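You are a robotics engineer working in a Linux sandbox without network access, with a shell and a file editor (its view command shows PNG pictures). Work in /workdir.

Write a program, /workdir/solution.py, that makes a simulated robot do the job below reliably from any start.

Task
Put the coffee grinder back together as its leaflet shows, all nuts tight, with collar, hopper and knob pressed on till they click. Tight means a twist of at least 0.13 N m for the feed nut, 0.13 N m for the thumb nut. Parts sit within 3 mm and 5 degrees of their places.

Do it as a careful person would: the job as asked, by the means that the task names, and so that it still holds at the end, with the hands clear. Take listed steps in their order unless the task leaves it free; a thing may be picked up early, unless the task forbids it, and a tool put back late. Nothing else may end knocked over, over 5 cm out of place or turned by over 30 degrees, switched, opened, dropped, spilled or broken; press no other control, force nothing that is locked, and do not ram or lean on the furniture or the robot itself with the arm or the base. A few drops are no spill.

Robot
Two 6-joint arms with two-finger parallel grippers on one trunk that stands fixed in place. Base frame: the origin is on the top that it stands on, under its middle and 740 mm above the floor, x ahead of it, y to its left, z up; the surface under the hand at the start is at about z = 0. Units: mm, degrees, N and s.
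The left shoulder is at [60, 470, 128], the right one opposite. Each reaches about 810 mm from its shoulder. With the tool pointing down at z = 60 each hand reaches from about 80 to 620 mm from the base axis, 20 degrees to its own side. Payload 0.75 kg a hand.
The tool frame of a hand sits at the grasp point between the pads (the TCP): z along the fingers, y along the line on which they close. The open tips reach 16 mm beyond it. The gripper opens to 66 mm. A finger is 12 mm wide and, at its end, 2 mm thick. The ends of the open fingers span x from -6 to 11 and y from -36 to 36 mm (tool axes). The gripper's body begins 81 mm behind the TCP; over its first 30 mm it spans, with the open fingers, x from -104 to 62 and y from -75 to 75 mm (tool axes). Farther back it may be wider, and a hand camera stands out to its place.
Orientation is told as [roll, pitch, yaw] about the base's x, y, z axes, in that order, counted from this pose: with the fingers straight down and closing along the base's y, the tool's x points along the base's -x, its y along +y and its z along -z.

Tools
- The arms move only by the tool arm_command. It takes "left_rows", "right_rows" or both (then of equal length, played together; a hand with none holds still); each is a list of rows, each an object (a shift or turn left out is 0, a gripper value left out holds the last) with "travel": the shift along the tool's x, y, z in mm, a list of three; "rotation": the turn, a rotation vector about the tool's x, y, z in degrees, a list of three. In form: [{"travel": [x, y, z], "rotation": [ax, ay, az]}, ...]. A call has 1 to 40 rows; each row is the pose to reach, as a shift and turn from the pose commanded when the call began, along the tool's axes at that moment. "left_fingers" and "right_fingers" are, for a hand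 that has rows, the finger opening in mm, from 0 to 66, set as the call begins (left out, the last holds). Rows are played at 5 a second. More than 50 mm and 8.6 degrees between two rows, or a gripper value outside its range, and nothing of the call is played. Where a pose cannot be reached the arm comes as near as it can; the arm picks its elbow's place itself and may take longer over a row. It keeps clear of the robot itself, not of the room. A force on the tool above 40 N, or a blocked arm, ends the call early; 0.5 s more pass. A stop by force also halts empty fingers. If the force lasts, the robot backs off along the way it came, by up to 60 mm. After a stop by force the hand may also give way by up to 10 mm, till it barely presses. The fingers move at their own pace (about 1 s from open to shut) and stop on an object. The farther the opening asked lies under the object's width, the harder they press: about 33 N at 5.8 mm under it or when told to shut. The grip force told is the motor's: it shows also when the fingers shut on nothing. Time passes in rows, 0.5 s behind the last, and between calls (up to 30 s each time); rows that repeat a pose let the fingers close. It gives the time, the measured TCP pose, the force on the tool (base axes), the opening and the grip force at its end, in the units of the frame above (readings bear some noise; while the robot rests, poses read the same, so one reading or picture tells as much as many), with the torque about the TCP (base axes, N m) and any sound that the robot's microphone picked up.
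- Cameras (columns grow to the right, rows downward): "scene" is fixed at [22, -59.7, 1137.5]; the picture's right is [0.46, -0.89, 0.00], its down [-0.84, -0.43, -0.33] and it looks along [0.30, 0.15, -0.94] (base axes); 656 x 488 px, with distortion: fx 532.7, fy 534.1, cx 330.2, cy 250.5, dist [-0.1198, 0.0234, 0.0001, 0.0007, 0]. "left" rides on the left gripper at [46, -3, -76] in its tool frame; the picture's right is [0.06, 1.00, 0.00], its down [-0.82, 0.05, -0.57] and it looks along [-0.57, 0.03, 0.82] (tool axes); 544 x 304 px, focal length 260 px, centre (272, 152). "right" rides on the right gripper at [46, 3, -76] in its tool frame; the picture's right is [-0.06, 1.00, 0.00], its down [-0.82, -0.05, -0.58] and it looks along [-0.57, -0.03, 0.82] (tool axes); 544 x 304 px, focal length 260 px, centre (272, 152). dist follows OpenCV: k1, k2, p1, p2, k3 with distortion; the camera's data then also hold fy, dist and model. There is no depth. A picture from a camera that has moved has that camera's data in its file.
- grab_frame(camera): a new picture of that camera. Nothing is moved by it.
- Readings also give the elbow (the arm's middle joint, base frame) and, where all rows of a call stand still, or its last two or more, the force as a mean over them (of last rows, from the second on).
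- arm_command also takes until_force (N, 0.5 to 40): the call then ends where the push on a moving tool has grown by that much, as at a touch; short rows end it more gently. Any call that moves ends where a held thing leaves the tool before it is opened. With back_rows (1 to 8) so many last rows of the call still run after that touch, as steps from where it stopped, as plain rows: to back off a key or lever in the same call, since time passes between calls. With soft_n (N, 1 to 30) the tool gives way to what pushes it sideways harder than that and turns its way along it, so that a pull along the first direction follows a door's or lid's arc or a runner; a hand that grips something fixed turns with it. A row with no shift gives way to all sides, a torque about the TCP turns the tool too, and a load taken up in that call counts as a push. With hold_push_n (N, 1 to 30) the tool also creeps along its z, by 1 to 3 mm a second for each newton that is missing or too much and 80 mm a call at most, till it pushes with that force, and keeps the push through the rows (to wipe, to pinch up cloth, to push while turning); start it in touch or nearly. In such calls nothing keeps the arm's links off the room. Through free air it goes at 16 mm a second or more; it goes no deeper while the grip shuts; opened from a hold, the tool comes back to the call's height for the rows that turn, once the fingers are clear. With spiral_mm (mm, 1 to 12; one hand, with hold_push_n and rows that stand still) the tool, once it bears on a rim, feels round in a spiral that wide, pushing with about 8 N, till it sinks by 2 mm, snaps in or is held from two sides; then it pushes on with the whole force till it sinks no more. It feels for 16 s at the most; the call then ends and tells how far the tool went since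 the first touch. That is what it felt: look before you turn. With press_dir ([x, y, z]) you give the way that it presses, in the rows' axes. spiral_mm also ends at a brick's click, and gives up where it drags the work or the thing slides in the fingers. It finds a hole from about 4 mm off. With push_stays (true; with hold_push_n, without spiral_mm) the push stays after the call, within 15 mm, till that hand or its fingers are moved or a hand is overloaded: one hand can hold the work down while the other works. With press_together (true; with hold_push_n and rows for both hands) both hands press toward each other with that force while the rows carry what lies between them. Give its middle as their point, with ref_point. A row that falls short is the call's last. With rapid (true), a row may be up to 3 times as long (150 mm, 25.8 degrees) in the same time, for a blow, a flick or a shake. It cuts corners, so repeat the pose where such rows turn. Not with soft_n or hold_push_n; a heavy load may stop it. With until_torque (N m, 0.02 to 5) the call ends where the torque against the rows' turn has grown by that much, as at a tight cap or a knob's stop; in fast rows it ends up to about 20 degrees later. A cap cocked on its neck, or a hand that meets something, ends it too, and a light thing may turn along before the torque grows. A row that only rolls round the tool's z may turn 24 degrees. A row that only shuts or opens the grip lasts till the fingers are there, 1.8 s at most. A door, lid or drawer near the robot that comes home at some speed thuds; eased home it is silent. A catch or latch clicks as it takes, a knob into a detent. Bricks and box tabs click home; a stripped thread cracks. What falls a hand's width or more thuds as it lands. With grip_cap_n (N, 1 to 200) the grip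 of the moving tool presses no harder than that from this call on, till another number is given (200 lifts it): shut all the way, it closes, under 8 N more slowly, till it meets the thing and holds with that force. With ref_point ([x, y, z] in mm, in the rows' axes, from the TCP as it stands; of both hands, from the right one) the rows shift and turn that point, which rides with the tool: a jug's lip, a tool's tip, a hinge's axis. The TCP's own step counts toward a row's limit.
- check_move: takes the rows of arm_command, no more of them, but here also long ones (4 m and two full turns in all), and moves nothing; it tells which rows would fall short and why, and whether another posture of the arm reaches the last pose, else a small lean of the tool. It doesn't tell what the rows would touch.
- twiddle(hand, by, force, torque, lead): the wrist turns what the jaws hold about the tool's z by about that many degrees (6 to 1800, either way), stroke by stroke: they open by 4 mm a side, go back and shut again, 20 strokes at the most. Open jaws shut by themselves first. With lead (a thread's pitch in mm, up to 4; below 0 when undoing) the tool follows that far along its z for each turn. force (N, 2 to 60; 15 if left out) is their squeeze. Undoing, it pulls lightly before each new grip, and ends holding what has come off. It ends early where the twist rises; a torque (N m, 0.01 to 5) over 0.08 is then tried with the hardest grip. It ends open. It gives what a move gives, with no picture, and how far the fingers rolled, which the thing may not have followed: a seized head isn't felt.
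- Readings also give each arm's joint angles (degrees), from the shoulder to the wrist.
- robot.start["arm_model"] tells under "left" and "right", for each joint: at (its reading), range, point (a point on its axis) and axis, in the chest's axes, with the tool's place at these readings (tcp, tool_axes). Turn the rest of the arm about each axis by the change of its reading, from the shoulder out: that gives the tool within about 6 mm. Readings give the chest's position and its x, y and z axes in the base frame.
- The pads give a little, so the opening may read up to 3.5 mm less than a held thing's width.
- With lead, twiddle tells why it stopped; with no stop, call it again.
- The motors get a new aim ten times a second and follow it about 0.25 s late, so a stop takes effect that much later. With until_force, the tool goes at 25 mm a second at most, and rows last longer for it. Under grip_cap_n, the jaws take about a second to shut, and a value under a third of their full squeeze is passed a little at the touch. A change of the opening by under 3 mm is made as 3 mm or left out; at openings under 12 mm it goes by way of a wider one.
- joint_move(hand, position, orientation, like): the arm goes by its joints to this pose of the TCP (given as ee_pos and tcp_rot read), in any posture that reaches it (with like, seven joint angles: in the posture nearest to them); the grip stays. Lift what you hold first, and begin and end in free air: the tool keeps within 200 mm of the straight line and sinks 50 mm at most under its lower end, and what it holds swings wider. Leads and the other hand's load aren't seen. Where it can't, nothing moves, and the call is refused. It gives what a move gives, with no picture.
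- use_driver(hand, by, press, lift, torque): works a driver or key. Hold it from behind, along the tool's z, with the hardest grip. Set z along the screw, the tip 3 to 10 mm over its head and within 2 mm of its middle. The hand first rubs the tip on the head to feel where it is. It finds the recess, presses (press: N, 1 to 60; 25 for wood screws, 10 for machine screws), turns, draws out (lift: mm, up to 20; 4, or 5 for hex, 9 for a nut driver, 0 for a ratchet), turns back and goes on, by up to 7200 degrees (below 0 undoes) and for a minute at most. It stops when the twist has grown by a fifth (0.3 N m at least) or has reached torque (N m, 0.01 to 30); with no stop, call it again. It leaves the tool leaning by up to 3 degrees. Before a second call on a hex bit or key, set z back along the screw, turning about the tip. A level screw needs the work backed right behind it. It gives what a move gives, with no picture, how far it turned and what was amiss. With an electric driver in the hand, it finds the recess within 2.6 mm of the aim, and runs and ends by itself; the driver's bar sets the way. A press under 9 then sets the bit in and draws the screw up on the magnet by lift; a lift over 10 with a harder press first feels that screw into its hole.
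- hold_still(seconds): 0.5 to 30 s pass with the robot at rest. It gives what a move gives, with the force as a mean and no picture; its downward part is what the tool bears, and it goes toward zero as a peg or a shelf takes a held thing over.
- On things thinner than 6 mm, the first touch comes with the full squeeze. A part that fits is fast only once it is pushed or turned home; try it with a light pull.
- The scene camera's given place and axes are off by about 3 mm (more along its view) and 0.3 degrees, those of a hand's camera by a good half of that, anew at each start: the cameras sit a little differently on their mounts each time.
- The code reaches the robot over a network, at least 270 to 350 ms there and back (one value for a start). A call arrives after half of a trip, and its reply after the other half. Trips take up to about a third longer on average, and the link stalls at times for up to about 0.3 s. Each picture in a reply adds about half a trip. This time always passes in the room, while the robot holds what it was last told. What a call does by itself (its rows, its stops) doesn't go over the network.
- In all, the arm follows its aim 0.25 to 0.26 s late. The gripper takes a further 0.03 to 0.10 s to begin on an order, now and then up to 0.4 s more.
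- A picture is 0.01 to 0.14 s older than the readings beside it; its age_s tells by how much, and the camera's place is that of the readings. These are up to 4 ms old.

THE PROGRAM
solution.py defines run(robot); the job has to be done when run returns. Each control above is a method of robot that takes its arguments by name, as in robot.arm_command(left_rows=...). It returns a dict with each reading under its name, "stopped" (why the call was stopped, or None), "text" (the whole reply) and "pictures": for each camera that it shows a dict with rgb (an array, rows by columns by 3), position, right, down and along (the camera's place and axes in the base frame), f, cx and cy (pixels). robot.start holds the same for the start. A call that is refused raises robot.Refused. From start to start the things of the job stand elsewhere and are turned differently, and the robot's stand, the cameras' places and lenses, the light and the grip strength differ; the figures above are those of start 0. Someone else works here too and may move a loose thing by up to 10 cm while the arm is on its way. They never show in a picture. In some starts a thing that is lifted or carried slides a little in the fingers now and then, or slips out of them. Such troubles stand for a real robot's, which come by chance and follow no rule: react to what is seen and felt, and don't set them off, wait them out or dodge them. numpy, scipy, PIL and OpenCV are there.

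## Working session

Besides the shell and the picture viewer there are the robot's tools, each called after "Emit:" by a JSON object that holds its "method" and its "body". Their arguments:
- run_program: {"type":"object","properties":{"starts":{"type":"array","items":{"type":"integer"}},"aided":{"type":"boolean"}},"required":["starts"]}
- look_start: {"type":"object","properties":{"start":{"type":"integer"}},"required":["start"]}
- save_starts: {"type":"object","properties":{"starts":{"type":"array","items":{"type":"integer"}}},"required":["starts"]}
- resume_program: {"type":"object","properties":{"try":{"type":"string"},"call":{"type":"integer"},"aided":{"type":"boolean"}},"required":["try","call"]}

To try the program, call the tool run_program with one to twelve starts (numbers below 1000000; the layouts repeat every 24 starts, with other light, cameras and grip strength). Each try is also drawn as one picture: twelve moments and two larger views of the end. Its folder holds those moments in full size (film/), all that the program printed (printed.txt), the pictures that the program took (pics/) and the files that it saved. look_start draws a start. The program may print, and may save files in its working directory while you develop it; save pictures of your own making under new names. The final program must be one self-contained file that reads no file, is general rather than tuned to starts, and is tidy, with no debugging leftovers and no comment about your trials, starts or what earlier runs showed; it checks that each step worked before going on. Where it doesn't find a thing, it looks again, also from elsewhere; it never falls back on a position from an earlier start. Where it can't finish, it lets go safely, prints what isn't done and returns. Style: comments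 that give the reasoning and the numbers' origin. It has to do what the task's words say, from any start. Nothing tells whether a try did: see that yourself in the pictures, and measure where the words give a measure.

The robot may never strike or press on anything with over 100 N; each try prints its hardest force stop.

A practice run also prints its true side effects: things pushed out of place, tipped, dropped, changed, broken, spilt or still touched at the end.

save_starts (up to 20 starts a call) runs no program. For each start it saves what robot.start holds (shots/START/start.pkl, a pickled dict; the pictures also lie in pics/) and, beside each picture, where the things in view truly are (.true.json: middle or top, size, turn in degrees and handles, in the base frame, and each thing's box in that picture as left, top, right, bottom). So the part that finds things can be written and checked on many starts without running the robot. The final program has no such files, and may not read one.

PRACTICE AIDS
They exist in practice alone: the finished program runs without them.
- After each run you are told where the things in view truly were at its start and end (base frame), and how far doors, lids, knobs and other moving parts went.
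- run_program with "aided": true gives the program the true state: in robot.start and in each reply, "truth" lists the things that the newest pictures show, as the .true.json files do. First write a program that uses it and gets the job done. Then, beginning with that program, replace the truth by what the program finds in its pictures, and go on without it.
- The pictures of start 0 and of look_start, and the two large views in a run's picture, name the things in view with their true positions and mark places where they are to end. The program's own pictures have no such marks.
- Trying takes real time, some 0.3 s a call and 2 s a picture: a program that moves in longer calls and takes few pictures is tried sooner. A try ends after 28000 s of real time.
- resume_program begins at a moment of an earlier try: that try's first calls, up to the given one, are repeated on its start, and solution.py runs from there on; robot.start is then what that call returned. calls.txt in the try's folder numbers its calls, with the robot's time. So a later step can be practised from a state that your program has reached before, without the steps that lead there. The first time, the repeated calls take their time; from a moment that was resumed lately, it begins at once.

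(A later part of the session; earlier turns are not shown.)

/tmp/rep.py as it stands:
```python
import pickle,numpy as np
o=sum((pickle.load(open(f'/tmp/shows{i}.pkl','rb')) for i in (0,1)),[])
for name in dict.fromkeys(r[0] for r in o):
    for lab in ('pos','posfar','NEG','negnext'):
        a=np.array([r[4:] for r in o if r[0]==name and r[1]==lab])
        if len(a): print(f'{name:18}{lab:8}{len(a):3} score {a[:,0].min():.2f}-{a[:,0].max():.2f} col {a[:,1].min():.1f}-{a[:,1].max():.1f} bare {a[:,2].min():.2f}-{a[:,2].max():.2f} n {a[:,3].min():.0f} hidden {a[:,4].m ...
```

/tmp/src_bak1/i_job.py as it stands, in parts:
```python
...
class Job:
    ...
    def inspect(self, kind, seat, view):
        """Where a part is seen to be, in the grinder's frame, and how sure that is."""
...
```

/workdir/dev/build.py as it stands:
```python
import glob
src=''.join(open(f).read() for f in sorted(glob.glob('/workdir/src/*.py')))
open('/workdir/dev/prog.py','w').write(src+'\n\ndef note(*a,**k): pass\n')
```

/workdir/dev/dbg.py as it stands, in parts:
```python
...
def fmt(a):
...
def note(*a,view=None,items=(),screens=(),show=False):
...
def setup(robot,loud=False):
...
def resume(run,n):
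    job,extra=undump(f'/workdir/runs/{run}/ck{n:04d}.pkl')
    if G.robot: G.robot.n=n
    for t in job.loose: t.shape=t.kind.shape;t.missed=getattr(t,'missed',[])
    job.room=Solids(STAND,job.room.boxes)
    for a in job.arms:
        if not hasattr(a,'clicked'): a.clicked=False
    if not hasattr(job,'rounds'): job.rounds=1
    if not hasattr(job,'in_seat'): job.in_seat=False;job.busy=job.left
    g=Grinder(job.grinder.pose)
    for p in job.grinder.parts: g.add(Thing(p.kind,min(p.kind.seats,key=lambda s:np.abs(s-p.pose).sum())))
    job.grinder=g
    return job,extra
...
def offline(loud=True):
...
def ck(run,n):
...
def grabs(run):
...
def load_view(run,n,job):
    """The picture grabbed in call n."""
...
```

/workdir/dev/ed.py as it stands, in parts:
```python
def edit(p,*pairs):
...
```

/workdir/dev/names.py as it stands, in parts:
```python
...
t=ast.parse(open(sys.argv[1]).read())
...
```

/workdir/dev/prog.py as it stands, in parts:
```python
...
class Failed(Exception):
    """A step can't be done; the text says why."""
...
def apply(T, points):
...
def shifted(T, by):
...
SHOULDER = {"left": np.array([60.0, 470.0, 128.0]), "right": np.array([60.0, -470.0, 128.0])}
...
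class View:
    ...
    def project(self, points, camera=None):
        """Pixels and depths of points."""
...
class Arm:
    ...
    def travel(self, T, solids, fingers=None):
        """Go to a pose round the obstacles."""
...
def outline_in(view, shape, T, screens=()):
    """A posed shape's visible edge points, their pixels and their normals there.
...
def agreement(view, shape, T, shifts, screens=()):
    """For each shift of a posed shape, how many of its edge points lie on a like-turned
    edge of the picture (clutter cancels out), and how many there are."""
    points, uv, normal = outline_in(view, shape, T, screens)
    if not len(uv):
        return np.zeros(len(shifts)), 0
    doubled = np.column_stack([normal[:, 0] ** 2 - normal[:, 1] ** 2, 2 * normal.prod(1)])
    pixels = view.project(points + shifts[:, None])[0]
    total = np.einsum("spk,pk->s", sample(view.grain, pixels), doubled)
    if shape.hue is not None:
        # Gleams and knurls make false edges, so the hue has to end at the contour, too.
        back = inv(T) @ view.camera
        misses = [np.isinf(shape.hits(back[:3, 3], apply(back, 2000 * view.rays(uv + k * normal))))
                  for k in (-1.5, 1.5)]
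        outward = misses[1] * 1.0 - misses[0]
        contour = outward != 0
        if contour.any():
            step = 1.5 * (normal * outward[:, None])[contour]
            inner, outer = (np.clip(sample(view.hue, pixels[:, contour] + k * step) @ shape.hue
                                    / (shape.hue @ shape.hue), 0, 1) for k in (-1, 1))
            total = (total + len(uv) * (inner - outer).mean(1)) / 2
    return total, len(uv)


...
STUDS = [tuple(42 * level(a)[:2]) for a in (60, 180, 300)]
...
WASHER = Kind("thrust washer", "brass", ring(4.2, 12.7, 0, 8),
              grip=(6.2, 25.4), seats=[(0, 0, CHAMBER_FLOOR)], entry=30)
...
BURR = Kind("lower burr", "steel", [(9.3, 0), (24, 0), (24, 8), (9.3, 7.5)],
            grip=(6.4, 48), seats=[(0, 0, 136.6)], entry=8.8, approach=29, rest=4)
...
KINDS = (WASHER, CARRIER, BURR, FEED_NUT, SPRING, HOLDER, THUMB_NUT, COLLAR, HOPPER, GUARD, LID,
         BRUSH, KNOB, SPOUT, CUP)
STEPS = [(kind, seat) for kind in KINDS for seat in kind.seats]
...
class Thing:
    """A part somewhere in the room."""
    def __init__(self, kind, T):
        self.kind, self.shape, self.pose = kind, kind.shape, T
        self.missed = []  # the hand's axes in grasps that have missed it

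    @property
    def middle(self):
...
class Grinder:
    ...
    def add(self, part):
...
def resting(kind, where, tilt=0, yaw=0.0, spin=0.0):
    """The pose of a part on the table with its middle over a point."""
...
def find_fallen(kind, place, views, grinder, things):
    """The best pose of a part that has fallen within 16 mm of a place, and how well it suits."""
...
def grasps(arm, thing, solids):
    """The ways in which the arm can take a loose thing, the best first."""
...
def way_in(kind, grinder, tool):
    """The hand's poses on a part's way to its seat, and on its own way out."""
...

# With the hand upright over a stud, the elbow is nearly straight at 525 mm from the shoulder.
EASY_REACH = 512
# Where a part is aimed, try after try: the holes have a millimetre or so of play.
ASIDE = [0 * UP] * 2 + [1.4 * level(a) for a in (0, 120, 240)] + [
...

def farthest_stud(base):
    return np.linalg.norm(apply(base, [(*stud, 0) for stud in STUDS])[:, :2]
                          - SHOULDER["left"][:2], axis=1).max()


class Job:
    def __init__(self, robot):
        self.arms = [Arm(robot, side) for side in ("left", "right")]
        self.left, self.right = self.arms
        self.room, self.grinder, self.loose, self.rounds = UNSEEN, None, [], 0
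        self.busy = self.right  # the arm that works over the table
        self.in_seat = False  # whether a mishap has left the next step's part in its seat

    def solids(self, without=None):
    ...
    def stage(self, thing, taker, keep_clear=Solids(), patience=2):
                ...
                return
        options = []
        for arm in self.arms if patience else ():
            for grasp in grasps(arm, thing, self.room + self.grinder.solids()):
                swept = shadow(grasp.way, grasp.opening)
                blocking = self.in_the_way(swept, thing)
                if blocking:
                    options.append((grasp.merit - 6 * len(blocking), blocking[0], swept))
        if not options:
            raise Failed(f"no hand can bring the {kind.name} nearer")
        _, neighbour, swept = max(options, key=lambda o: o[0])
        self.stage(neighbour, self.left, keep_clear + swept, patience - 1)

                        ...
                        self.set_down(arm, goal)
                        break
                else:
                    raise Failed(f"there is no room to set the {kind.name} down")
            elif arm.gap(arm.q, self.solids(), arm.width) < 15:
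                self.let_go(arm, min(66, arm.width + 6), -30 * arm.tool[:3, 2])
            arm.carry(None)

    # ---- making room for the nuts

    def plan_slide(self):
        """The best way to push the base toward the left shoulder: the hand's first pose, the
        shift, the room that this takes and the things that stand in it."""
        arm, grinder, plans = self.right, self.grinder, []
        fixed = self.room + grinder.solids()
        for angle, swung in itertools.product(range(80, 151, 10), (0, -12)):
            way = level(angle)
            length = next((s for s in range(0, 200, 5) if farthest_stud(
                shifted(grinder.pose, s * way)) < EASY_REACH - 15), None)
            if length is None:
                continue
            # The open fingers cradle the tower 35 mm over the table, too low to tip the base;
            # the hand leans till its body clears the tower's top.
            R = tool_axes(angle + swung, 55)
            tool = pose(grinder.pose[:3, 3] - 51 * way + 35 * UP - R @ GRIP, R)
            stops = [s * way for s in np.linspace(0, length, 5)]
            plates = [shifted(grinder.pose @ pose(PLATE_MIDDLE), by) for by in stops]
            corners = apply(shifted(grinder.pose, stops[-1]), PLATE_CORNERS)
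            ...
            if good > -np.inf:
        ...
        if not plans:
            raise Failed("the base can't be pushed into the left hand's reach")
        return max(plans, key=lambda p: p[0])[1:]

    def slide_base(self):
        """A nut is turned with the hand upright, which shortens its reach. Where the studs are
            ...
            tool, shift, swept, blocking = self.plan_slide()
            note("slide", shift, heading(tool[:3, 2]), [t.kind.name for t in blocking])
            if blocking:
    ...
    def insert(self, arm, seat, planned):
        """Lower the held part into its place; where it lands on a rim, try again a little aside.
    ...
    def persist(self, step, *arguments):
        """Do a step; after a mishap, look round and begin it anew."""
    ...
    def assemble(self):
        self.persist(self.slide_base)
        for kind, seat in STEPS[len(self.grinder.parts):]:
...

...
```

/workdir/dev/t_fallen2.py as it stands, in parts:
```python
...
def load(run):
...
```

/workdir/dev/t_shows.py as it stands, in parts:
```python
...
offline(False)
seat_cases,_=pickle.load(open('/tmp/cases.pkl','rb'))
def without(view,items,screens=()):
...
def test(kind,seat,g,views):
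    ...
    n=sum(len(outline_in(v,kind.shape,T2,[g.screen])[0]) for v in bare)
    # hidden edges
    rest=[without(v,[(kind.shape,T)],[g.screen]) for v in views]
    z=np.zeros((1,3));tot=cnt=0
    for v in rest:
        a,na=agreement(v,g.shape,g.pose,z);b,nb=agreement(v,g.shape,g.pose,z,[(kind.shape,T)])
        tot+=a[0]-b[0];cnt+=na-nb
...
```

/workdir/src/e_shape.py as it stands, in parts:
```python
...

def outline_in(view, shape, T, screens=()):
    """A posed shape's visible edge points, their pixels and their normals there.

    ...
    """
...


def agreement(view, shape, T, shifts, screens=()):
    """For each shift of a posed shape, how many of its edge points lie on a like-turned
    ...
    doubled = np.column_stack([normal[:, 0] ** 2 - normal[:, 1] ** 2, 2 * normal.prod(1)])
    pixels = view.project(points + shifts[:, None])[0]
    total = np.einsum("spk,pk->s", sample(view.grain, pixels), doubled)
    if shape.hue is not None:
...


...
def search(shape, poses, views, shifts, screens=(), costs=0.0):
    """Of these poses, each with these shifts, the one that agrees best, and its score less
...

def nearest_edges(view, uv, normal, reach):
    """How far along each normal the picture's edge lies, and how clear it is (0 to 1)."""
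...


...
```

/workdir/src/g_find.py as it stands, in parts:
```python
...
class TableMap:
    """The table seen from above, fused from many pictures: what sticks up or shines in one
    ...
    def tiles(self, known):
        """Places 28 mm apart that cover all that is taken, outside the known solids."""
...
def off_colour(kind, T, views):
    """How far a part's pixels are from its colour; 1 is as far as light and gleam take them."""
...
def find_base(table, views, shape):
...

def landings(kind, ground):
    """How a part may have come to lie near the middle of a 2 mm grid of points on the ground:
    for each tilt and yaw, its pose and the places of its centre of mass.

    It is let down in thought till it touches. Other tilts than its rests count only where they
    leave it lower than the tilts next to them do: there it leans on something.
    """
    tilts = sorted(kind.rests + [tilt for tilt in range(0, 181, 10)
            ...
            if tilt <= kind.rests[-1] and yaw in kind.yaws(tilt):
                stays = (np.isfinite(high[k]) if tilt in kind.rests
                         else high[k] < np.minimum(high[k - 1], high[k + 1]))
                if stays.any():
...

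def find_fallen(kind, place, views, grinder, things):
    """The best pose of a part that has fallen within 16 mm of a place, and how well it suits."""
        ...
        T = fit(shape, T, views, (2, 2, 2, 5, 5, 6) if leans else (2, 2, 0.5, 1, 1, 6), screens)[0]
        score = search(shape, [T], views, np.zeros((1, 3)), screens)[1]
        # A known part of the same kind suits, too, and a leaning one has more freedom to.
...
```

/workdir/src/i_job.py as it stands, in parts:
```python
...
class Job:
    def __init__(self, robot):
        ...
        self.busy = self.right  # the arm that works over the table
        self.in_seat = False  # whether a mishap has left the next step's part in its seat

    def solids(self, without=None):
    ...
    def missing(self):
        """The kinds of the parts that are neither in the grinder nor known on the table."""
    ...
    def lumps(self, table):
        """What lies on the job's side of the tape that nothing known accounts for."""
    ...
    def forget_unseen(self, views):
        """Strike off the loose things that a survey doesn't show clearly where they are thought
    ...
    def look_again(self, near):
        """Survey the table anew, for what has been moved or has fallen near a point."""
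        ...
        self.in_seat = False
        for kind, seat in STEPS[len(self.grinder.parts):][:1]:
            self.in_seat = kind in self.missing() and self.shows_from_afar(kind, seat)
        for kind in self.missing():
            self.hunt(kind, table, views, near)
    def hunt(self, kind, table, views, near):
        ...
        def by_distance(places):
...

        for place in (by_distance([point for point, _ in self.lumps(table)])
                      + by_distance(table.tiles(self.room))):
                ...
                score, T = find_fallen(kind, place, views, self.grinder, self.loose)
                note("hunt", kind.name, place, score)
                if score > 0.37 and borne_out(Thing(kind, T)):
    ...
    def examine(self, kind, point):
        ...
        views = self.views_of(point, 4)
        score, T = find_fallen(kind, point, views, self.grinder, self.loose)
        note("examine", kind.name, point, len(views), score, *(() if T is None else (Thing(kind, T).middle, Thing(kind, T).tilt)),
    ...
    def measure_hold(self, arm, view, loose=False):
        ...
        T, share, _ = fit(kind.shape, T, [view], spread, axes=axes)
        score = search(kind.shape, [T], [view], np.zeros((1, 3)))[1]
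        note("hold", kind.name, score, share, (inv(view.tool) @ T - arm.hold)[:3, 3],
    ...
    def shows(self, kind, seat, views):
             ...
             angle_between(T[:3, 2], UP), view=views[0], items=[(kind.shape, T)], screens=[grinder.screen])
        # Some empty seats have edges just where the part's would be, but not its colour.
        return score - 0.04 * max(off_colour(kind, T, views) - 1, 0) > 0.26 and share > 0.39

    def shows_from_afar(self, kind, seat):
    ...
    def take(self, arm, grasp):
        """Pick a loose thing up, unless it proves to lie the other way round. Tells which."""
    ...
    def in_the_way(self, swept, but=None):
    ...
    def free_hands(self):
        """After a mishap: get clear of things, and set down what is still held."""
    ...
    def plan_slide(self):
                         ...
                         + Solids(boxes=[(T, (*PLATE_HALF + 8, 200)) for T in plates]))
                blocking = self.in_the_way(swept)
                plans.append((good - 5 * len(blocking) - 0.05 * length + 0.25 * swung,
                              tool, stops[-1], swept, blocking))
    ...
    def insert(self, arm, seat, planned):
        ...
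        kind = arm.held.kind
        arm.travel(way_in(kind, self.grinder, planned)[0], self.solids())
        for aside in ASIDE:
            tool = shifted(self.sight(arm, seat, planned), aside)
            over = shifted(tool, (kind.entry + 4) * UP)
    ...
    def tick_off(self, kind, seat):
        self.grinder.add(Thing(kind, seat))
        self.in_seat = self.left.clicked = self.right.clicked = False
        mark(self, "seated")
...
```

```bash
cd /workdir && cat > dev/t_exam.py <<'E'
from dbg import *
import copy
offline(False)
_,cases=pickle.load(open('/tmp/cases.pkl','rb'))
def without(view,items,screens=()):
    mask=np.ones_like(view.free)
    for shape,T in items:
        points,uv,normal=outline_in(view,shape,T,screens)
        half=normal[:,::-1]*[-1,1]*(3*view.f/np.linalg.norm(points-view.eye,axis=1))[:,None]
        cv2.polylines(mask,np.round(np.stack([uv-half,uv+half],1)).astype(np.int32),False,0,4)
    v=copy.copy(view);v.grain=view.grain*mask[...,None]
    return v
plain=prog.agreement
import inspect
s=inspect.getsource(plain).replace("    pixels = view.project","    mean = doubled.mean(0)\n    doubled = (doubled - mean) / max(1 - mean @ mean, 0.3)\n    pixels = view.project")
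ns=dict(vars(prog));exec(s,ns);bal=ns['agreement']
seen=set();todo=[]
for c in cases:
    key=(c['run'],c['kind'],c['score']<0.2)
    if c['score']<0.2 and key in seen: continue
    seen.add(key);todo.append(c)
for c in todo[int(sys.argv[1])::2]:
    if not c['count']: continue
    job,_=ck(c['run'],c['n']-1);g=job.grinder
    views=[load_view(c['run'],k,job) for k in [k for k in grabs(c['run']) if k<=c['n']][-c['count']:]]
    kind=next(k for k in KINDS if k.name==c['kind'])
    loose=[t for t in job.loose if t.kind is not kind]
    res=[]
    for f,vs in ((plain,views),(plain,[without(v,[g.screen]) for v in views]),(bal,views)):
        prog.agreement=f
        sc,T=find_fallen(kind,c['point'],vs,g,loose)
        res.append(f'{sc:.2f}'+('' if T is None else f' {fmt(Thing(kind,T).middle)} {Thing(kind,T).tilt:.0f}'))
    print(c['run'],c['n'],kind.name,c['score'],'|',' | '.join(res),flush=True)
E
cd dev; export OMP_NUM_THREADS=1; time (python t_exam.py 0 >/tmp/e0 & python t_exam.py 1 >/tmp/e1; wait); cat /tmp/e0 /tmp/e1 | sort
```

```text
041_start12 647 thumb nut 0.06 | 0.00 | 0.00 | 0.00
041_start12 655 thumb nut 0.5 | 0.50 [223.5 183.5 9.7] 90 | 0.50 [223.5 183.5 9.7] 90 | 0.52 [223.5 183.5 9.7] 90
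041_start12 925 bean guard 0.71 | 0.71 [193.5 112.9 11.6] 0 | 0.71 [193.5 112.9 11.6] 0 | 0.71 [193.5 112.9 11.6] 0
041_start13 250 lower burr 0.44 | 0.44 [393.2 318.7 4.1] 0 | 0.44 [393.2 318.7 4.1] 0 | 0.44 [393.2 318.7 4.1] 0
041_start13 668 thumb nut 0.6 | 0.60 [242.5 -84.3 9.6] 90 | 0.60 [242.5 -84.3 9.6] 90 | 0.62 [242.5 -84.3 9.6] 90
041_start14 252 burr carrier 0.69 | 0.69 [255.1 254.7 6.7] 0 | 0.69 [255.1 254.7 6.7] 0 | 0.69 [255.1 254.7 6.7] 0
041_start15 1048 hopper 0.71 | 0.71 [314.0 -267.9 26.1] 56 | 0.71 [314.0 -267.9 26.1] 56 | 0.72 [314.0 -267.9 26.1] 56
041_start15 197 burr carrier 0.74 | 0.74 [381.2 380.6 6.9] 0 | 0.74 [381.2 380.6 6.9] 0 | 0.74 [381.2 380.6 6.9] 0
041_start15 808 thumb nut 0.45 | 0.45 [411.1 -302.4 9.0] 85 | 0.45 [411.1 -302.4 9.0] 85 | 0.48 [411.1 -302.4 9.0] 85
041_start17 155 feed nut 0.58 | 0.58 [443.0 164.0 12.5] 1 | 0.58 [443.0 164.0 12.5] 1 | 0.58 [443.0 164.0 12.5] 1
043_start1 207 brush 0.47 | 0.47 [337.9 169.7 9.3] 90 | 0.47 [337.9 169.7 9.3] 90 | 0.48 [337.9 169.7 9.3] 90
043_start1 389 lower burr 0.46 | 0.46 [443.9 253.9 4.6] 0 | 0.46 [443.9 253.9 4.6] 0 | 0.46 [443.9 253.9 4.6] 0
043_start1 473 lower burr 0.48 | 0.48 [378.9 226.8 4.5] 0 | 0.48 [378.9 226.8 4.5] 0 | 0.48 [378.9 226.8 4.5] 0
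043_start1 682 die spring 0.56 | 0.56 [304.6 299.2 6.0] 90 | 0.56 [304.6 299.2 6.0] 90 | 0.55 [304.6 299.2 6.0] 90
043_start1 688 brush 0.39 | 0.41 [420.4 631.8 9.5] 89 | 0.41 [420.4 631.8 9.5] 89 | 0.42 [420.4 631.8 9.5] 89
043_start17 1117 thumb nut 0.47 | 0.47 [133.3 -109.4 10.9] 89 | 0.47 [133.3 -109.4 10.9] 89 | 0.49 [133.3 -109.4 10.9] 89
043_start17 1222 thumb nut 0.6 | 0.60 [302.3 231.1 14.3] 180 | 0.60 [302.3 231.1 14.3] 180 | 0.60 [302.3 231.1 14.3] 180
043_start17 1391 hopper 0.72 | 0.72 [159.6 135.6 27.3] 56 | 0.72 [159.6 135.6 27.3] 56 | 0.72 [159.6 135.6 27.3] 56
043_start17 149 hopper 0.69 | 0.69 [486.4 -107.2 26.8] 57 | 0.69 [486.4 -107.2 26.8] 57 | 0.70 [486.4 -107.2 26.8] 57
043_start17 1492 hopper 0.65 | 0.66 [345.7 228.2 27.3] 56 | 0.61 [345.7 228.1 27.3] 56 | 0.66 [345.7 228.2 27.3] 56
043_start17 1575 hopper 0.63 | 0.63 [380.5 245.5 27.4] 56 | 0.61 [380.5 245.5 27.4] 56 | 0.63 [380.5 245.5 27.4] 56
043_start17 345 burr carrier 0.61 | 0.61 [208.6 136.1 17.1] 23 | 0.59 [208.6 136.1 17.1] 23 | 0.61 [208.6 136.1 17.1] 23
043_start17 458 lower burr 0.55 | 0.55 [72.7 159.4 5.2] 0 | 0.55 [72.7 159.4 5.2] 0 | 0.55 [72.7 159.4 5.2] 0
043_start17 466 hopper 0.7 | 0.70 [134.1 108.4 27.6] 56 | 0.70 [134.1 108.4 27.6] 56 | 0.71 [134.1 108.4 27.6] 56
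043_start17 662 die spring 0.7 | 0.70 [413.9 243.9 7.5] 0 | 0.70 [413.9 243.9 7.5] 0 | 0.70 [413.9 243.9 7.5] 0
043_start19 158 knob 0.69 | 0.69 [449.1 182.7 8.0] 180 | 0.69 [449.1 182.7 8.0] 180 | 0.69 [449.1 182.7 8.0] 180
043_start19 250 die spring 0.36 | 0.69 [206.7 417.5 7.6] 0 | 0.69 [206.7 417.5 7.6] 0 | 0.70 [206.7 417.5 7.6] 0
043_start19 258 upper burr holder 0.6 | 0.60 [416.7 397.1 18.8] 4 | 0.60 [416.7 397.1 18.8] 4 | 0.60 [416.7 397.1 18.8] 4
043_start2 153 hopper lid 0.69 | 0.69 [442.8 7.0 14.9] 180 | 0.67 [442.8 7.0 14.9] 180 | 0.68 [442.8 7.0 14.9] 180
044_start1 1331 hopper 0.72 | 0.72 [184.1 -64.1 26.7] 58 | 0.72 [184.1 -64.1 26.7] 58 | 0.73 [184.1 -64.1 26.7] 58
044_start1 1478 bean guard 0.62 | 0.62 [503.8 -107.8 11.1] 1 | 0.62 [503.8 -107.8 11.1] 1 | 0.62 [503.8 -107.8 11.1] 1
044_start1 207 brush 0.42 | 0.42 [263.4 241.7 9.8] 88 | 0.42 [263.4 241.7 9.8] 88 | 0.43 [263.4 241.7 9.8] 88
044_start1 363 lower burr 0.53 | 0.53 [497.4 300.1 13.4] 23 | 0.53 [497.4 300.1 13.4] 23 | 0.53 [497.4 300.1 13.4] 23
044_start1 584 die spring 0.59 | 0.59 [307.4 283.2 6.0] 89 | 0.59 [307.4 283.2 6.0] 89 | 0.59 [307.4 283.2 6.0] 89
044_start1 842 thumb nut 0.56 | 0.56 [202.7 280.6 10.3] 90 | 0.56 [202.7 280.6 10.3] 90 | 0.58 [202.7 280.6 10.3] 90
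044_start17 1309 thumb nut 0.51 | 0.51 [120.9 45.4 10.4] 90 | 0.51 [120.9 45.4 10.4] 90 | 0.53 [120.9 45.4 10.4] 90
044_start17 138 hopper 0.72 | 0.72 [500.7 -207.4 30.5] 0 | 0.72 [500.7 -207.4 30.5] 0 | 0.72 [500.7 -207.4 30.5] 0
044_start17 1399 thumb nut 0.52 | 0.52 [117.1 28.1 9.9] 90 | 0.52 [117.1 28.1 9.9] 90 | 0.54 [117.1 28.1 9.9] 90
044_start17 1723 bean guard 0.76 | 0.76 [217.9 36.2 19.6] 18 | 0.70 [217.9 36.2 19.5] 18 | 0.76 [217.9 36.2 19.6] 18
044_start17 1976 knob 0.66 | 0.66 [292.2 329.8 10.3] 180 | 0.66 [292.2 329.8 10.3] 180 | 0.66 [292.2 329.8 10.3] 180
044_start17 2153 spout 0.56 | 0.56 [212.4 202.0 13.9] 80 | 0.56 [212.4 202.0 13.9] 80 | 0.58 [212.5 202.0 13.9] 80
044_start17 226 feed nut 0.53 | 0.53 [415.6 260.2 12.8] 1 | 0.53 [415.6 260.2 12.8] 1 | 0.53 [415.6 260.2 12.8] 1
044_start17 404 lower burr 0.57 | 0.57 [164.4 92.4 4.8] 0 | 0.57 [164.4 92.4 4.8] 0 | 0.57 [164.4 92.4 4.8] 0
044_start17 594 die spring 0.69 | 0.69 [419.1 249.0 7.5] 0 | 0.69 [419.1 249.0 7.5] 0 | 0.69 [419.1 249.0 7.5] 0
044_start17 929 upper burr holder 0.62 | 0.62 [417.2 219.7 17.4] 0 | 0.62 [417.2 219.7 17.4] 0 | 0.62 [417.2 219.7 17.4] 0
044_start19 155 knob 0.6 | 0.60 [420.3 222.2 12.6] 91 | 0.60 [420.3 222.2 12.6] 91 | 0.61 [420.3 222.2 12.6] 91
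044_start19 289 thrust washer 0.46 | 0.46 [475.8 113.7 11.8] 38 | 0.42 [477.9 116.7 9.4] 39 | 0.38 [473.1 111.1 12.6] 45
044_start2 1084 lower burr 0.46 | 0.46 [281.3 158.3 36.0] 71 | 0.37 [281.0 163.4 36.0] 71 | 0.18 [305.1 167.9 37.9] 90
044_start2 1412 lower burr 0.45 | 0.45 [278.4 188.7 36.5] 69 | 0.38 [278.4 188.7 36.5] 69 | 0.15 [300.2 187.4 38.0] 90
044_start2 1470 knob 0.22 | 0.22 [223.5 -275.7 12.9] 90 | 0.22 [223.5 -275.7 12.9] 90 | 0.12 [256.0 -275.9 12.9] 90
044_start2 151 hopper lid 0.7 | 0.70 [439.5 4.1 14.4] 180 | 0.68 [439.5 4.1 14.4] 180 | 0.69 [439.5 4.1 14.4] 180
044_start2 229 hopper lid 0.75 | 0.76 [300.9 501.0 15.0] 0 | 0.76 [300.9 501.0 15.0] 0 | 0.76 [300.9 501.0 15.0] 0
044_start2 389 lower burr 0.32 | 0.33 [277.3 195.7 37.7] 72 | 0.22 [277.7 176.4 35.5] 72 | 0.05 [294.6 173.6 37.9] 89
044_start2 397 lower burr 0.33 | 0.33 [277.9 186.6 36.4] 69 | 0.21 [277.9 186.6 36.4] 69 | 0.10 [264.2 161.4 26.2] 90
044_start2 406 lower burr 0.38 | 0.38 [472.0 222.5 24.0] 89 | 0.22 [472.5 223.4 23.5] 90 | 0.08 [455.4 238.7 18.0] 0
044_start2 416 knob 0.13 | 0.13 [631.6 -265.8 14.5] 127 | 0.13 [631.6 -265.8 14.5] 127 | 0.06 [631.6 -265.8 14.5] 127
044_start2 578 lower burr 0.4 | 0.35 [471.2 232.9 24.3] 88 | 0.23 [474.8 213.6 23.8] 88 | 0.14 [470.9 239.3 23.9] 89
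044_start2 757 lower burr 0.32 | 0.32 [276.5 211.4 37.2] 70 | 0.26 [276.4 203.5 24.1] 73 | 0.08 [283.8 223.8 38.5] 89
044_start2 765 lower burr 0.4 | 0.41 [351.9 90.7 37.3] 88 | 0.14 [354.7 84.4 24.4] 75 | 0.02 [347.7 108.3 37.7] 90
044_start2 794 knob 0.2 | 0.20 [668.2 -264.4 14.7] 127 | 0.20 [668.2 -264.4 14.7] 127 | 0.12 [671.7 -264.3 14.6] 128
044_start2 827 knob 0.22 | 0.22 [190.1 -275.8 13.0] 90 | 0.22 [190.1 -275.8 13.0] 90 | 0.16 [189.9 -275.8 13.0] 90
044_start2 910 lower burr 0.48 | 0.47 [282.9 141.6 34.9] 73 | 0.28 [281.8 132.3 36.4] 71 | 0.08 [301.2 127.2 29.1] 0
044_start2 991 knob 0.21 | 0.21 [260.1 -276.1 12.8] 90 | 0.21 [260.1 -276.1 12.8] 90 | 0.11 [242.1 -276.2 12.2] 91
real	2m37.665s
user	4m22.938s
sys	0m3.676s
```

```bash
cd /workdir && cp -r src /tmp/src_bak3 && cat dev/ed.py && grep -h "locate lower burr" runs/04[134]*/log.txt | awk '{print $NF}' | sort | uniq -c; python - <<'E'
import sys;sys.path.insert(0,'dev')
from ed import edit
edit('src/e_shape.py',
'''    pixels = view.project(points + shifts[:, None])[0]
    total =''','''    # Without their mean direction, the points can't all be served by one straight edge, such as
    # the plate's or the tape's.
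    mean = doubled.mean(0)
    doubled = (doubled - mean) / max(1 - mean @ mean, 0.3)
    pixels = view.project(points + shifts[:, None])[0]
    total =''')
E
python dev/build.py; cd dev; export OMP_NUM_THREADS=1
sed -i 's/^    # hidden edges/    bare_hidden=0/; s/rest=\[without(v,\[(kind.shape,T)\],\[g.screen\]) for v in views\]/rest=views if len(sys.argv)>2 else [without(v,[(kind.shape,T)],[g.screen]) for v in views]/' t_shows.py
python t_shows.py 0 x & python t_shows.py 1 x; wait; python /tmp/rep.py | cut -c1-62,77-120
```

```text
def edit(p,*pairs):
    p='/workdir/'+p;s=open(p).read()
    for a,b in zip(pairs[::2],pairs[1::2]):
        if isinstance(a,tuple):
            i=s.index(a[0]);j=s.index(a[1],i) if a[1] else len(s);s=s[:i]+b+s[j:]
        else:
            assert s.count(a)==1,(s.count(a),a);s=s.replace(a,b)
    open(p,'w').write(s)
     21 0
      1 23
      4 90
thrust washer     pos      13 score 0.50-0.60 col 0.8-2.7 bare1 hidden -0.08-0.16 n 7 diff 0.43-0.66
thrust washer     posfar    3 score 0.60-0.63 col 1.0-1.2 bare41 hidden 0.16-0.24 n 30 diff 0.47-0.52
thrust washer     NEG       1 score 0.02-0.02 col 3.0-3.0 bare38 hidden 0.21-0.21 n 43 diff -0.21--0.21
burr carrier      pos      12 score 0.40-0.49 col 0.4-1.2 bare8 hidden 0.05-0.34 n 77 diff 0.06-0.35
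burr carrier      posfar   12 score 0.47-0.51 col 0.5-1.1 bare05 hidden 0.22-0.26 n 235 diff 0.20-0.25
burr carrier      NEG       3 score 0.19-0.21 col 3.2-3.3 bare19 hidden 0.57-0.65 n 238 diff -0.49--0.40
burr carrier      negnext  13 score 0.09-0.30 col 3.2-3.5 bare9 hidden 0.43-0.56 n 47 diff -0.45--0.19
lower burr        pos      11 score 0.69-0.74 col 0.2-0.9 bare hidden 0.00-0.48 n 28 diff 0.17-0.71
lower burr        NEG      12 score 0.53-0.59 col 12.6-16.5 ba 80 hidden 0.75-0.85 n 62 diff -0.38--0.21
lower burr        negnext   6 score 0.46-0.58 col 16.1-20.0 ba 21 hidden 0.00-0.73 n 0 diff -0.21-0.42
feed nut          pos      11 score 0.32-0.42 col 0.4-0.9 bare8 hidden -0.01-0.18 n 114 diff 0.20-0.43
feed nut          posfar    4 score 0.31-0.34 col 0.6-0.9 bare01 hidden 0.01-0.03 n 342 diff 0.22-0.30
feed nut          negnext  11 score 0.11-0.24 col 0.4-12.1 bar39 hidden 0.53-0.67 n 103 diff -0.56--0.37
die spring        pos      32 score 0.39-0.54 col 0.2-1.5 bare6 hidden -0.13-0.07 n 1 diff 0.39-0.61
die spring        posfar    1 score 0.42-0.42 col 1.3-1.3 bare3 hidden -0.01--0.01 n 11 diff 0.50-0.50
die spring        NEG       4 score 0.00-0.01 col 3.3-3.6 bare0 hidden 0.38-0.45 n 7 diff -0.43--0.34
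die spring        negnext  16 score -0.01-0.06 col 2.8-4.0 bar 22 hidden 0.06-0.34 n 3 diff -0.32-0.02
upper burr holder pos      10 score 0.57-0.67 col 0.4-1.2 bare40 hidden 0.07-0.14 n 299 diff 0.42-0.61
upper burr holder posfar    1 score 0.62-0.62 col 0.6-0.6 bare46 hidden 0.09-0.09 n 1042 diff 0.58-0.58
upper burr holder NEG       1 score 0.13-0.13 col 2.1-2.1 bare07 hidden 0.69-0.69 n 1084 diff -0.60--0.60
upper burr holder negnext  10 score -0.04-0.12 col 1.3-1.8 bar 68 hidden 0.60-0.68 n 112 diff -0.63--0.50
thumb nut         pos      29 score 0.44-0.59 col 1.3-3.2 bare4 hidden -0.15-0.08 n 48 diff 0.41-0.67
thumb nut         posfar    7 score 0.54-0.62 col 0.9-2.0 bare3 hidden -0.09-0.11 n 107 diff 0.48-0.74
thumb nut         NEG       8 score 0.01-0.06 col 3.4-3.6 bare9 hidden 0.42-0.53 n 135 diff -0.49--0.39
thumb nut         negnext  16 score 0.00-0.07 col 3.3-3.9 bare1 hidden 0.36-0.59 n 39 diff -0.57--0.34
grind collar      pos       9 score 0.58-0.68 col 0.7-1.6 bare7 hidden 0.20-0.51 n 3 diff 0.10-0.42
grind collar      posfar    2 score 0.70-0.70 col 0.5-0.6 bare68 hidden 0.49-0.52 n 132 diff 0.16-0.21
grind collar      negnext   9 score 0.12-0.19 col 3.4-4.3 bare3 hidden 0.41-0.57 n 29 diff -0.47--0.29
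hopper            pos       9 score 0.68-0.75 col 1.0-1.5 bare21 hidden 0.03-0.16 n 185 diff 0.54-0.71
hopper            posfar    3 score 0.75-0.82 col 0.2-0.4 bare85 hidden -0.05-0.12 n 744 diff 0.65-0.86
hopper            NEG       2 score 0.01-0.02 col 2.0-2.2 bare95 hidden 0.79-0.81 n 737 diff -0.77--0.77
hopper            negnext   9 score 0.17-0.27 col 1.9-2.5 bare32 hidden 0.68-0.76 n 333 diff -0.63--0.48
bean guard        pos       9 score 0.63-0.71 col 1.1-2.7 bare2 hidden 0.06-0.20 n 103 diff 0.38-0.56
bean guard        posfar    2 score 0.66-0.67 col 1.0-1.6 bare2 hidden 0.38-0.42 n 162 diff 0.18-0.26
bean guard        NEG       3 score 0.26-0.29 col 3.7-4.0 bare1 hidden 0.53-0.69 n 104 diff -0.63--0.47
bean guard        negnext   9 score 0.25-0.35 col 3.9-5.2 bare5 hidden 0.45-0.70 n 42 diff -0.65--0.34
hopper lid        pos       7 score 0.58-0.74 col 0.2-0.6 bare3 hidden 0.10-0.21 n 89 diff 0.34-0.65
hopper lid        NEG       2 score 0.30-0.30 col 1.8-1.9 bare83 hidden 0.81-0.82 n 526 diff -0.60--0.60
hopper lid        negnext   9 score 0.12-0.22 col 1.8-1.9 bare1 hidden 0.65-0.74 n 179 diff -0.65--0.53
knob              pos       9 score 0.66-0.71 col 0.1-0.9 bare0 hidden -0.08-0.03 n 29 diff 0.66-0.75
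knob              posfar    1 score 0.67-0.67 col 1.6-1.6 bare60 hidden 0.05-0.05 n 93 diff 0.63-0.63
knob              NEG       1 score 0.03-0.03 col 3.5-3.5 bare97 hidden 0.62-0.62 n 93 diff -0.60--0.60
knob              negnext   9 score -0.00-0.03 col 3.5-3.7 bar 53 hidden 0.35-0.45 n 34 diff -0.47--0.35
dosing cup        pos       8 score 0.74-0.84 col 1.2-2.3 bare8 hidden -0.05-0.08 n 120 diff 0.69-0.86
dosing cup        NEG       1 score 0.42-0.42 col 1.4-1.4 bare98 hidden 0.66-0.66 n 340 diff -0.40--0.40
dosing cup        negnext   9 score 0.32-0.61 col 1.0-2.5 bare7 hidden 0.27-0.66 n 10 diff -0.43-0.03
brush             pos       9 score 0.33-0.49 col 1.4-2.1 bare9 hidden -0.08-0.03 n 49 diff 0.32-0.52
brush             posfar    1 score 0.46-0.46 col 1.2-1.2 bare18 hidden 0.02-0.02 n 59 diff 0.44-0.44
spout             pos       9 score 0.58-0.75 col 1.2-3.9 bare0 hidden -0.00-0.33 n 56 diff 0.28-0.73
spout             posfar    1 score 0.62-0.62 col 1.1-1.1 bare82 hidden -0.01--0.01 n 180 diff 0.65-0.65
spout             NEG       1 score 0.26-0.26 col 3.4-3.4 bare9 hidden 0.74-0.74 n 181 diff -0.52--0.52
```

```bash
cd /workdir && python - <<'E'
import sys;sys.path.insert(0,'dev')
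from ed import edit
edit('src/e_shape.py',
'''def nearest_edges(''','''def shows_through(views, item, screen):
    """How clearly the pictures show those edges of a posed shape that a screen would hide."""
    total = count = 0
    for view, (sign, screens) in itertools.product(views, ((1, ()), (-1, [screen]))):
        sums, points = agreement(view, *item, STILL, screens)
        total, count = total + sign * sums[0], count + sign * points
    return total / (count + 10)


def nearest_edges(''',
'''def outline_in(''','''STILL = np.zeros((1, 3))  # a list of shifts that has only the pose itself


def outline_in(''')
edit('src/g_find.py',
'def landings(kind, ground):','def landings(kind, ground, propped):',
'''    leave it lower than the tilts next to them do: there it leans on something.
''','''    leave it lower than the tilts next to them do: there it leans on something. If it may be
    propped on something unknown, all tilts within 40 degrees of level count.
''',
'''                stays = (np.isfinite(high[k]) if tilt in kind.rests
''','''                stays = (np.isfinite(high[k]) if tilt in kind.rests or propped and abs(tilt - 90) > 45
''',
'def find_fallen(kind, place, views, grinder, things):','def find_fallen(kind, place, views, grinder, things, propped=False):',
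'landings(kind, ground):\n        middle','landings(kind, ground, propped and shape.radius > shape.height):\n        middle',
'np.zeros((1, 3)), screens)[1]','STILL, screens)[1]')
edit('src/i_job.py',
'''        self.in_seat = False  # whether a mishap has left the next step's part in its seat
''','''        # Whether the next step's part has been brought to its seat, and whether a mishap has
        # left it there.
        self.brought = self.in_seat = False
''',
'''        for kind, seat in STEPS[len(self.grinder.parts):][:1]:
            self.in_seat = kind in self.missing() and self.shows_from_afar(kind, seat)
''','''        if self.brought:
            kind, seat = STEPS[len(self.grinder.parts)]
            self.in_seat = kind in self.missing() and self.shows_from_afar(kind, seat)
''',
('''        for place in (by_distance([point for point, _ in self.lumps(table)])''','''                note("hunt"'''),
'''        lumps = by_distance([point for point, _ in self.lumps(table)])
        for k, place in enumerate(lumps + by_distance(table.tiles(self.room))):
            if min(np.linalg.norm(place - shoulder) for shoulder in SHOULDER.values()) < 720:
                score, T = find_fallen(kind, place, views, self.grinder, self.loose, k < len(lumps))
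''',
'find_fallen(kind, point, views, self.grinder, self.loose)','find_fallen(kind, point, views, self.grinder, self.loose, True)',
'score = search(kind.shape, [T], [view], np.zeros((1, 3)))[1]','score = search(kind.shape, [T], [view], STILL)[1]',
'''        # Some empty seats have edges just where the part's would be, but not its colour.
        return score - 0.04 * max(off_colour(kind, T, views) - 1, 0) > 0.26 and share > 0.39
''','''        # Some empty seats have edges just where the part's would be. But they lack its colour,
        # and they show what it would hide.
        return (score - 0.04 * max(off_colour(kind, T, views) - 1, 0) > 0.26 and share > 0.39
                and score > shows_through(views, grinder.screen, (kind.shape, T)))
''',
'''        arm.travel(way_in(kind, self.grinder, planned)[0], self.solids())
''','''        arm.travel(way_in(kind, self.grinder, planned)[0], self.solids())
        self.brought = True
''',
'self.in_seat = self.left.clicked = self.right.clicked = False','self.brought = self.in_seat = self.left.clicked = self.right.clicked = False')
E
sed -i "s/    if not hasattr(job,'rounds'): job.rounds=1/    if not hasattr(job,'rounds'): job.rounds=1\n    if not hasattr(job,'brought'): job.brought=False/" dev/dbg.py
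python dev/build.py; cd dev; export OMP_NUM_THREADS=1
cat > t_exam2.py <<'E'
from dbg import *
offline(False)
_,cases=pickle.load(open('/tmp/cases.pkl','rb'))
for c in cases[int(sys.argv[1])::2]:
    kind=next(k for k in KINDS if k.name==c['kind'])
    if not c['count'] or kind.shape.radius<=kind.shape.height: continue
    job,_=ck(c['run'],c['n']-1);g=job.grinder
    views=[load_view(c['run'],k,job) for k in [k for k in grabs(c['run']) if k<=c['n']][-c['count']:]]
    loose=[t for t in job.loose if t.kind is not kind]
    res=[]
    for p in (False,True):
        t0=time.time();sc,T=find_fallen(kind,c['point'],views,g,loose,p)
        res.append(f'{sc:.2f}'+('' if T is None else f' {fmt(Thing(kind,T).middle)} {Thing(kind,T).tilt:.0f}')+f' {time.time()-t0:.1f}s')
    print(c['run'],c['n'],kind.name,c['score'],'|',' | '.join(res),flush=True)
E
python t_exam2.py 0 >/tmp/e0 & python t_exam2.py 1 >/tmp/e1; wait; cat /tmp/e0 /tmp/e1 | sort
python - <<'E'
from dbg import *
offline()
run='044_start2';job,_=resume(run,305)
views=[load_view(run,k,job) for k in grabs(run) if 305<k<=375]
table=TableMap(views);job.grinder.pose=find_base(table,views,job.grinder.shape);job.forget_unseen(views)
for p,r in sorted(job.lumps(table),key=lambda l:np.linalg.norm(l[0]-[331,328,0]))[:5]:
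    for pr in (False,True):
        sc,T=find_fallen(BURR,p,views,job.grinder,job.loose,pr);print(p,r,pr,sc,Thing(BURR,T).middle,Thing(BURR,T).tilt)
E
```

```text
041_start12 925 bean guard 0.71 | 0.71 [193.5 112.9 11.6] 0 0.8s | 0.71 [193.5 112.9 11.6] 0 2.0s
041_start13 250 lower burr 0.44 | 0.44 [393.2 318.7 4.1] 0 0.7s | 0.44 [393.2 318.7 4.1] 0 2.3s
041_start14 252 burr carrier 0.69 | 0.69 [255.1 254.7 6.7] 0 1.1s | 0.69 [255.1 254.7 6.7] 0 3.3s
041_start15 197 burr carrier 0.74 | 0.74 [381.2 380.6 6.9] 0 2.7s | 0.74 [381.2 380.6 6.9] 0 4.6s
043_start1 389 lower burr 0.46 | 0.46 [443.9 253.9 4.6] 0 1.0s | 0.46 [443.9 253.9 4.6] 0 2.1s
043_start1 473 lower burr 0.48 | 0.48 [378.9 226.8 4.5] 0 0.8s | 0.48 [378.9 226.8 4.5] 0 2.1s
043_start17 345 burr carrier 0.61 | 0.61 [208.6 136.1 17.1] 23 2.8s | 0.61 [208.6 136.1 17.1] 23 4.8s
043_start17 458 lower burr 0.55 | 0.55 [72.7 159.4 5.2] 0 0.7s | 0.55 [72.7 159.4 5.2] 0 1.5s
043_start19 258 upper burr holder 0.6 | 0.60 [416.7 397.1 18.8] 4 4.8s | 0.60 [416.7 397.1 18.8] 4 10.9s
043_start2 153 hopper lid 0.69 | 0.68 [442.8 7.0 14.9] 180 3.0s | 0.68 [442.8 7.0 14.9] 180 5.3s
044_start1 1478 bean guard 0.62 | 0.62 [503.8 -107.8 11.1] 1 1.2s | 0.62 [503.8 -107.8 11.1] 1 5.1s
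044_start1 363 lower burr 0.53 | 0.53 [497.4 300.1 13.4] 23 1.2s | 0.53 [497.4 300.1 13.3] 23 2.6s
044_start17 1723 bean guard 0.76 | 0.76 [217.9 36.2 19.6] 18 2.6s | 0.76 [218.0 36.2 19.6] 18 3.5s
044_start17 404 lower burr 0.57 | 0.57 [164.4 92.4 4.8] 0 0.6s | 0.57 [164.4 92.4 4.8] 0 1.7s
044_start17 929 upper burr holder 0.62 | 0.62 [417.2 219.7 17.4] 0 8.3s | 0.62 [417.2 219.7 17.4] 0 11.7s
044_start19 289 thrust washer 0.46 | 0.38 [473.1 111.1 12.6] 45 0.9s | 0.38 [473.1 111.1 12.6] 45 0.6s
044_start2 1084 lower burr 0.46 | 0.18 [305.1 167.9 37.9] 90 0.9s | 0.18 [305.1 167.9 37.9] 90 2.5s
044_start2 1412 lower burr 0.45 | 0.15 [300.2 187.4 38.0] 90 1.3s | 0.15 [300.2 187.4 38.0] 90 1.6s
044_start2 151 hopper lid 0.7 | 0.69 [439.5 4.1 14.4] 180 3.9s | 0.69 [439.5 4.1 14.4] 180 3.1s
044_start2 229 hopper lid 0.75 | 0.76 [300.9 501.0 15.0] 0 1.8s | 0.76 [300.9 501.0 15.0] 0 5.5s
044_start2 389 lower burr 0.32 | 0.05 [294.6 173.6 37.9] 89 0.9s | 0.05 [294.6 173.6 37.9] 89 4.4s
044_start2 397 lower burr 0.33 | 0.10 [264.2 161.4 26.2] 90 1.1s | 0.10 [264.2 161.4 26.2] 90 1.4s
044_start2 406 lower burr 0.38 | 0.08 [455.4 238.7 18.0] 0 1.0s | 0.08 [455.4 238.7 18.0] 0 1.9s
044_start2 578 lower burr 0.4 | 0.14 [470.9 239.3 23.9] 89 0.9s | 0.08 [463.0 237.7 38.2] 90 1.4s
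044_start2 757 lower burr 0.32 | 0.08 [283.8 223.8 38.5] 89 1.2s | 0.08 [283.8 223.8 38.5] 89 1.5s
044_start2 765 lower burr 0.4 | 0.02 [347.7 108.3 37.7] 90 0.8s | 0.02 [347.7 108.3 37.7] 90 1.5s
044_start2 910 lower burr 0.48 | 0.08 [301.2 127.2 29.1] 0 1.0s | 0.08 [301.2 127.2 29.1] 0 1.5s
305 gone knob 0.06
[333. 282.   6.] 29.505123 False 0.33486805959741245 [324.  285.    4.4] 0.9892002789009906
[333. 282.   6.] 29.505123 True 0.49422345525486927 [328.7 280.5  17.7] 38.41112292876027
[387. 369.   6.] 9.26787 False 0.06598524201355334 [371.5 373.5  42.2] 90.84466033741326
[387. 369.   6.] 9.26787 True 0.06598524201355334 [371.5 373.5  42.2] 90.84466033741326
[357. 393.   6.] 7.316677 False 0.07812564199708288 [370.1 379.9  23.1] 0.28896694482640195
[357. 393.   6.] 7.316677 True 0.07812564199708288 [370.1 379.9  23.1] 0.28896694482640195
[414. 264.   6.] 8.316814 False 0.05084258418470042 [424.  254.5  37.3] 90.0820268278914
[414. 264.   6.] 8.316814 True 0.05084258418470042 [424.  254.5  37.3] 90.0820268278914
[357. 441.   6.] 9.033931 False 0.07535491448477492 [359.9 432.9  42.9] 89.87126231877544
[357. 441.   6.] 9.033931 True 0.07535491448477492 [359.9 432.9  42.9] 89.87126231877544
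```

```bash
cd /workdir && python - <<'E'
import sys;sys.path.insert(0,'dev')
from ed import edit
edit('src/g_find.py',
'''        self.missed = []  # the hand's axes in grasps that have missed it
''','''        self.missed = []  # the hand's axes in grasps that have missed it
        self.cornered = False  # whether it has been found that no hand gets at it
''')
edit('src/i_job.py',
('''# With the hand upright over a stud''','''# Where a part is aimed'''),'',
('''def farthest_stud(base):''','''class Job:'''),'''def out_of_reach(base):
    """How far the farthest stud is beyond the left hand's easy reach. With the hand upright
    over it, as for a nut, the elbow is nearly straight at 525 mm from the shoulder."""
    return np.linalg.norm(apply(base, [(*stud, 0) for stud in STUDS])[:, :2]
                          - SHOULDER["left"][:2], axis=1).max() - 512


''',
'''        if not options:
            raise Failed(f"no hand can bring the {kind.name} nearer")
''','''        if not options:
            self.uncorner(thing)
            raise Failed(f"no hand can bring the {kind.name} nearer")
''',
('''    # ---- making room for the nuts''','''        arm, grinder, plans = self.right'''),'''    # ---- pushing the base

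    def plan_slide(self, shortfall):
        """The best way to push the base toward the left shoulder: the hand's first pose, the
        shift, the room that this takes and the things that stand in it."""
''',
'''            length = next((s for s in range(0, 200, 5) if farthest_stud(
                shifted(grinder.pose, s * way)) < EASY_REACH - 15), None)
''','''            length = next((s for s in range(0, 200, 5)
                           if shortfall(shifted(grinder.pose, s * way)) < -15), None)
''',
'''            raise Failed("the base can't be pushed into the left hand's reach")
        return max(plans''','''            raise Failed("there is no room to push the base")
        return max(plans''',
('''    def slide_base(self):''','''            note("slide"'''),'''    def slide_base(self, shortfall):
        """The right hand pushes the base till a function of its pose tells of no shortfall."""
        for _ in range(14):
            if shortfall(self.grinder.pose) < 0:
                return
            tool, shift, swept, blocking = self.plan_slide(shortfall)
''',
'''        raise Failed("the base can't be pushed into the left hand's reach")
''','''        raise Failed("the base does not go where it is pushed")

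    def uncorner(self, thing):
        """Push the base 35 mm farther from a thing that lies too near the tower for any hand."""
        def distance(T):
            return np.linalg.norm((T[:3, 3] - thing.middle)[:2])

        now = distance(self.grinder.pose)
        if now < 130 and not thing.cornered:
            thing.cornered = True
            self.slide_base(lambda T: max(now + 35 - distance(T), out_of_reach(T)))
''',
'self.persist(self.slide_base)','self.persist(self.slide_base, out_of_reach)')
E
sed -i "s/t.missed=getattr(t,'missed',\[\])/t.missed=getattr(t,'missed',[]);t.cornered=False/" dev/dbg.py
python dev/build.py; python dev/names.py dev/prog.py; cd dev; OMP_NUM_THREADS=1 python - <<'E'
from dbg import *
offline()
job,_=resume('044_start19',289)
w=[t for t in job.loose if t.kind is WASHER][0]
d=lambda T: np.linalg.norm((T[:3,3]-w.middle)[:2]);now=d(job.grinder.pose)
tool,shift,swept,blocking=job.plan_slide(lambda T:max(now+35-d(T),out_of_reach(T)))
print(now,shift,[t.kind.name for t in blocking])
job.grinder.pose=shifted(job.grinder.pose,shift);w.pose=resting(WASHER,w.middle)
for a in job.arms: print(a.side,[(g.yaw,g.lean,round(g.merit,1)) for g in grasps(a,w,job.solids(w))[:3]])
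E
```

```text
undefined set() {'CELL'}
unused set()
82.23698194280222 [13.9 78.8  0. ] ['upper burr holder', 'thrust washer']
left [(315, 0, np.float64(10.0)), (330, 0, np.float64(9.9)), (300, 0, np.float64(9.9))]
right [(60, 45, np.float64(4.3)), (45, 45, np.float64(3.9)), (30, 45, np.float64(2.1))]
```

```bash
cd /workdir && python - <<'E'
import sys;sys.path.insert(0,'dev')
from ed import edit
edit('src/i_job.py',
'''                blocking = self.in_the_way(swept)
                plans''','''                blocking = [thing for thing in self.in_the_way(swept) if not thing.cornered]
                plans''')
E
python dev/build.py; cat > solution.py <<'E'
import sys; sys.path.insert(0,'/workdir/dev')
from dbg import *
def run(robot):
    setup(robot)
    y=robot.start['left_ee_pos']
    import json
    run,n=json.load(open('/workdir/dev/resume.json'))
    job,extra=resume(run,n)
    for a in job.arms: a.take(robot.start)
    if 'near' in extra: job.free_hands();job.look_again(extra['near'])
    try:
        for kind,seat in STEPS[len(job.grinder.parts):][:1]: job.persist(job.put_in,kind,seat)
        print('DONE')
    except Failed as e: note('FAILED',e,show=True)
E
cp solution.py dev/sol_resume.py; echo '["044_start19",289]' > dev/resume.json
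```

```text
(no output)
```

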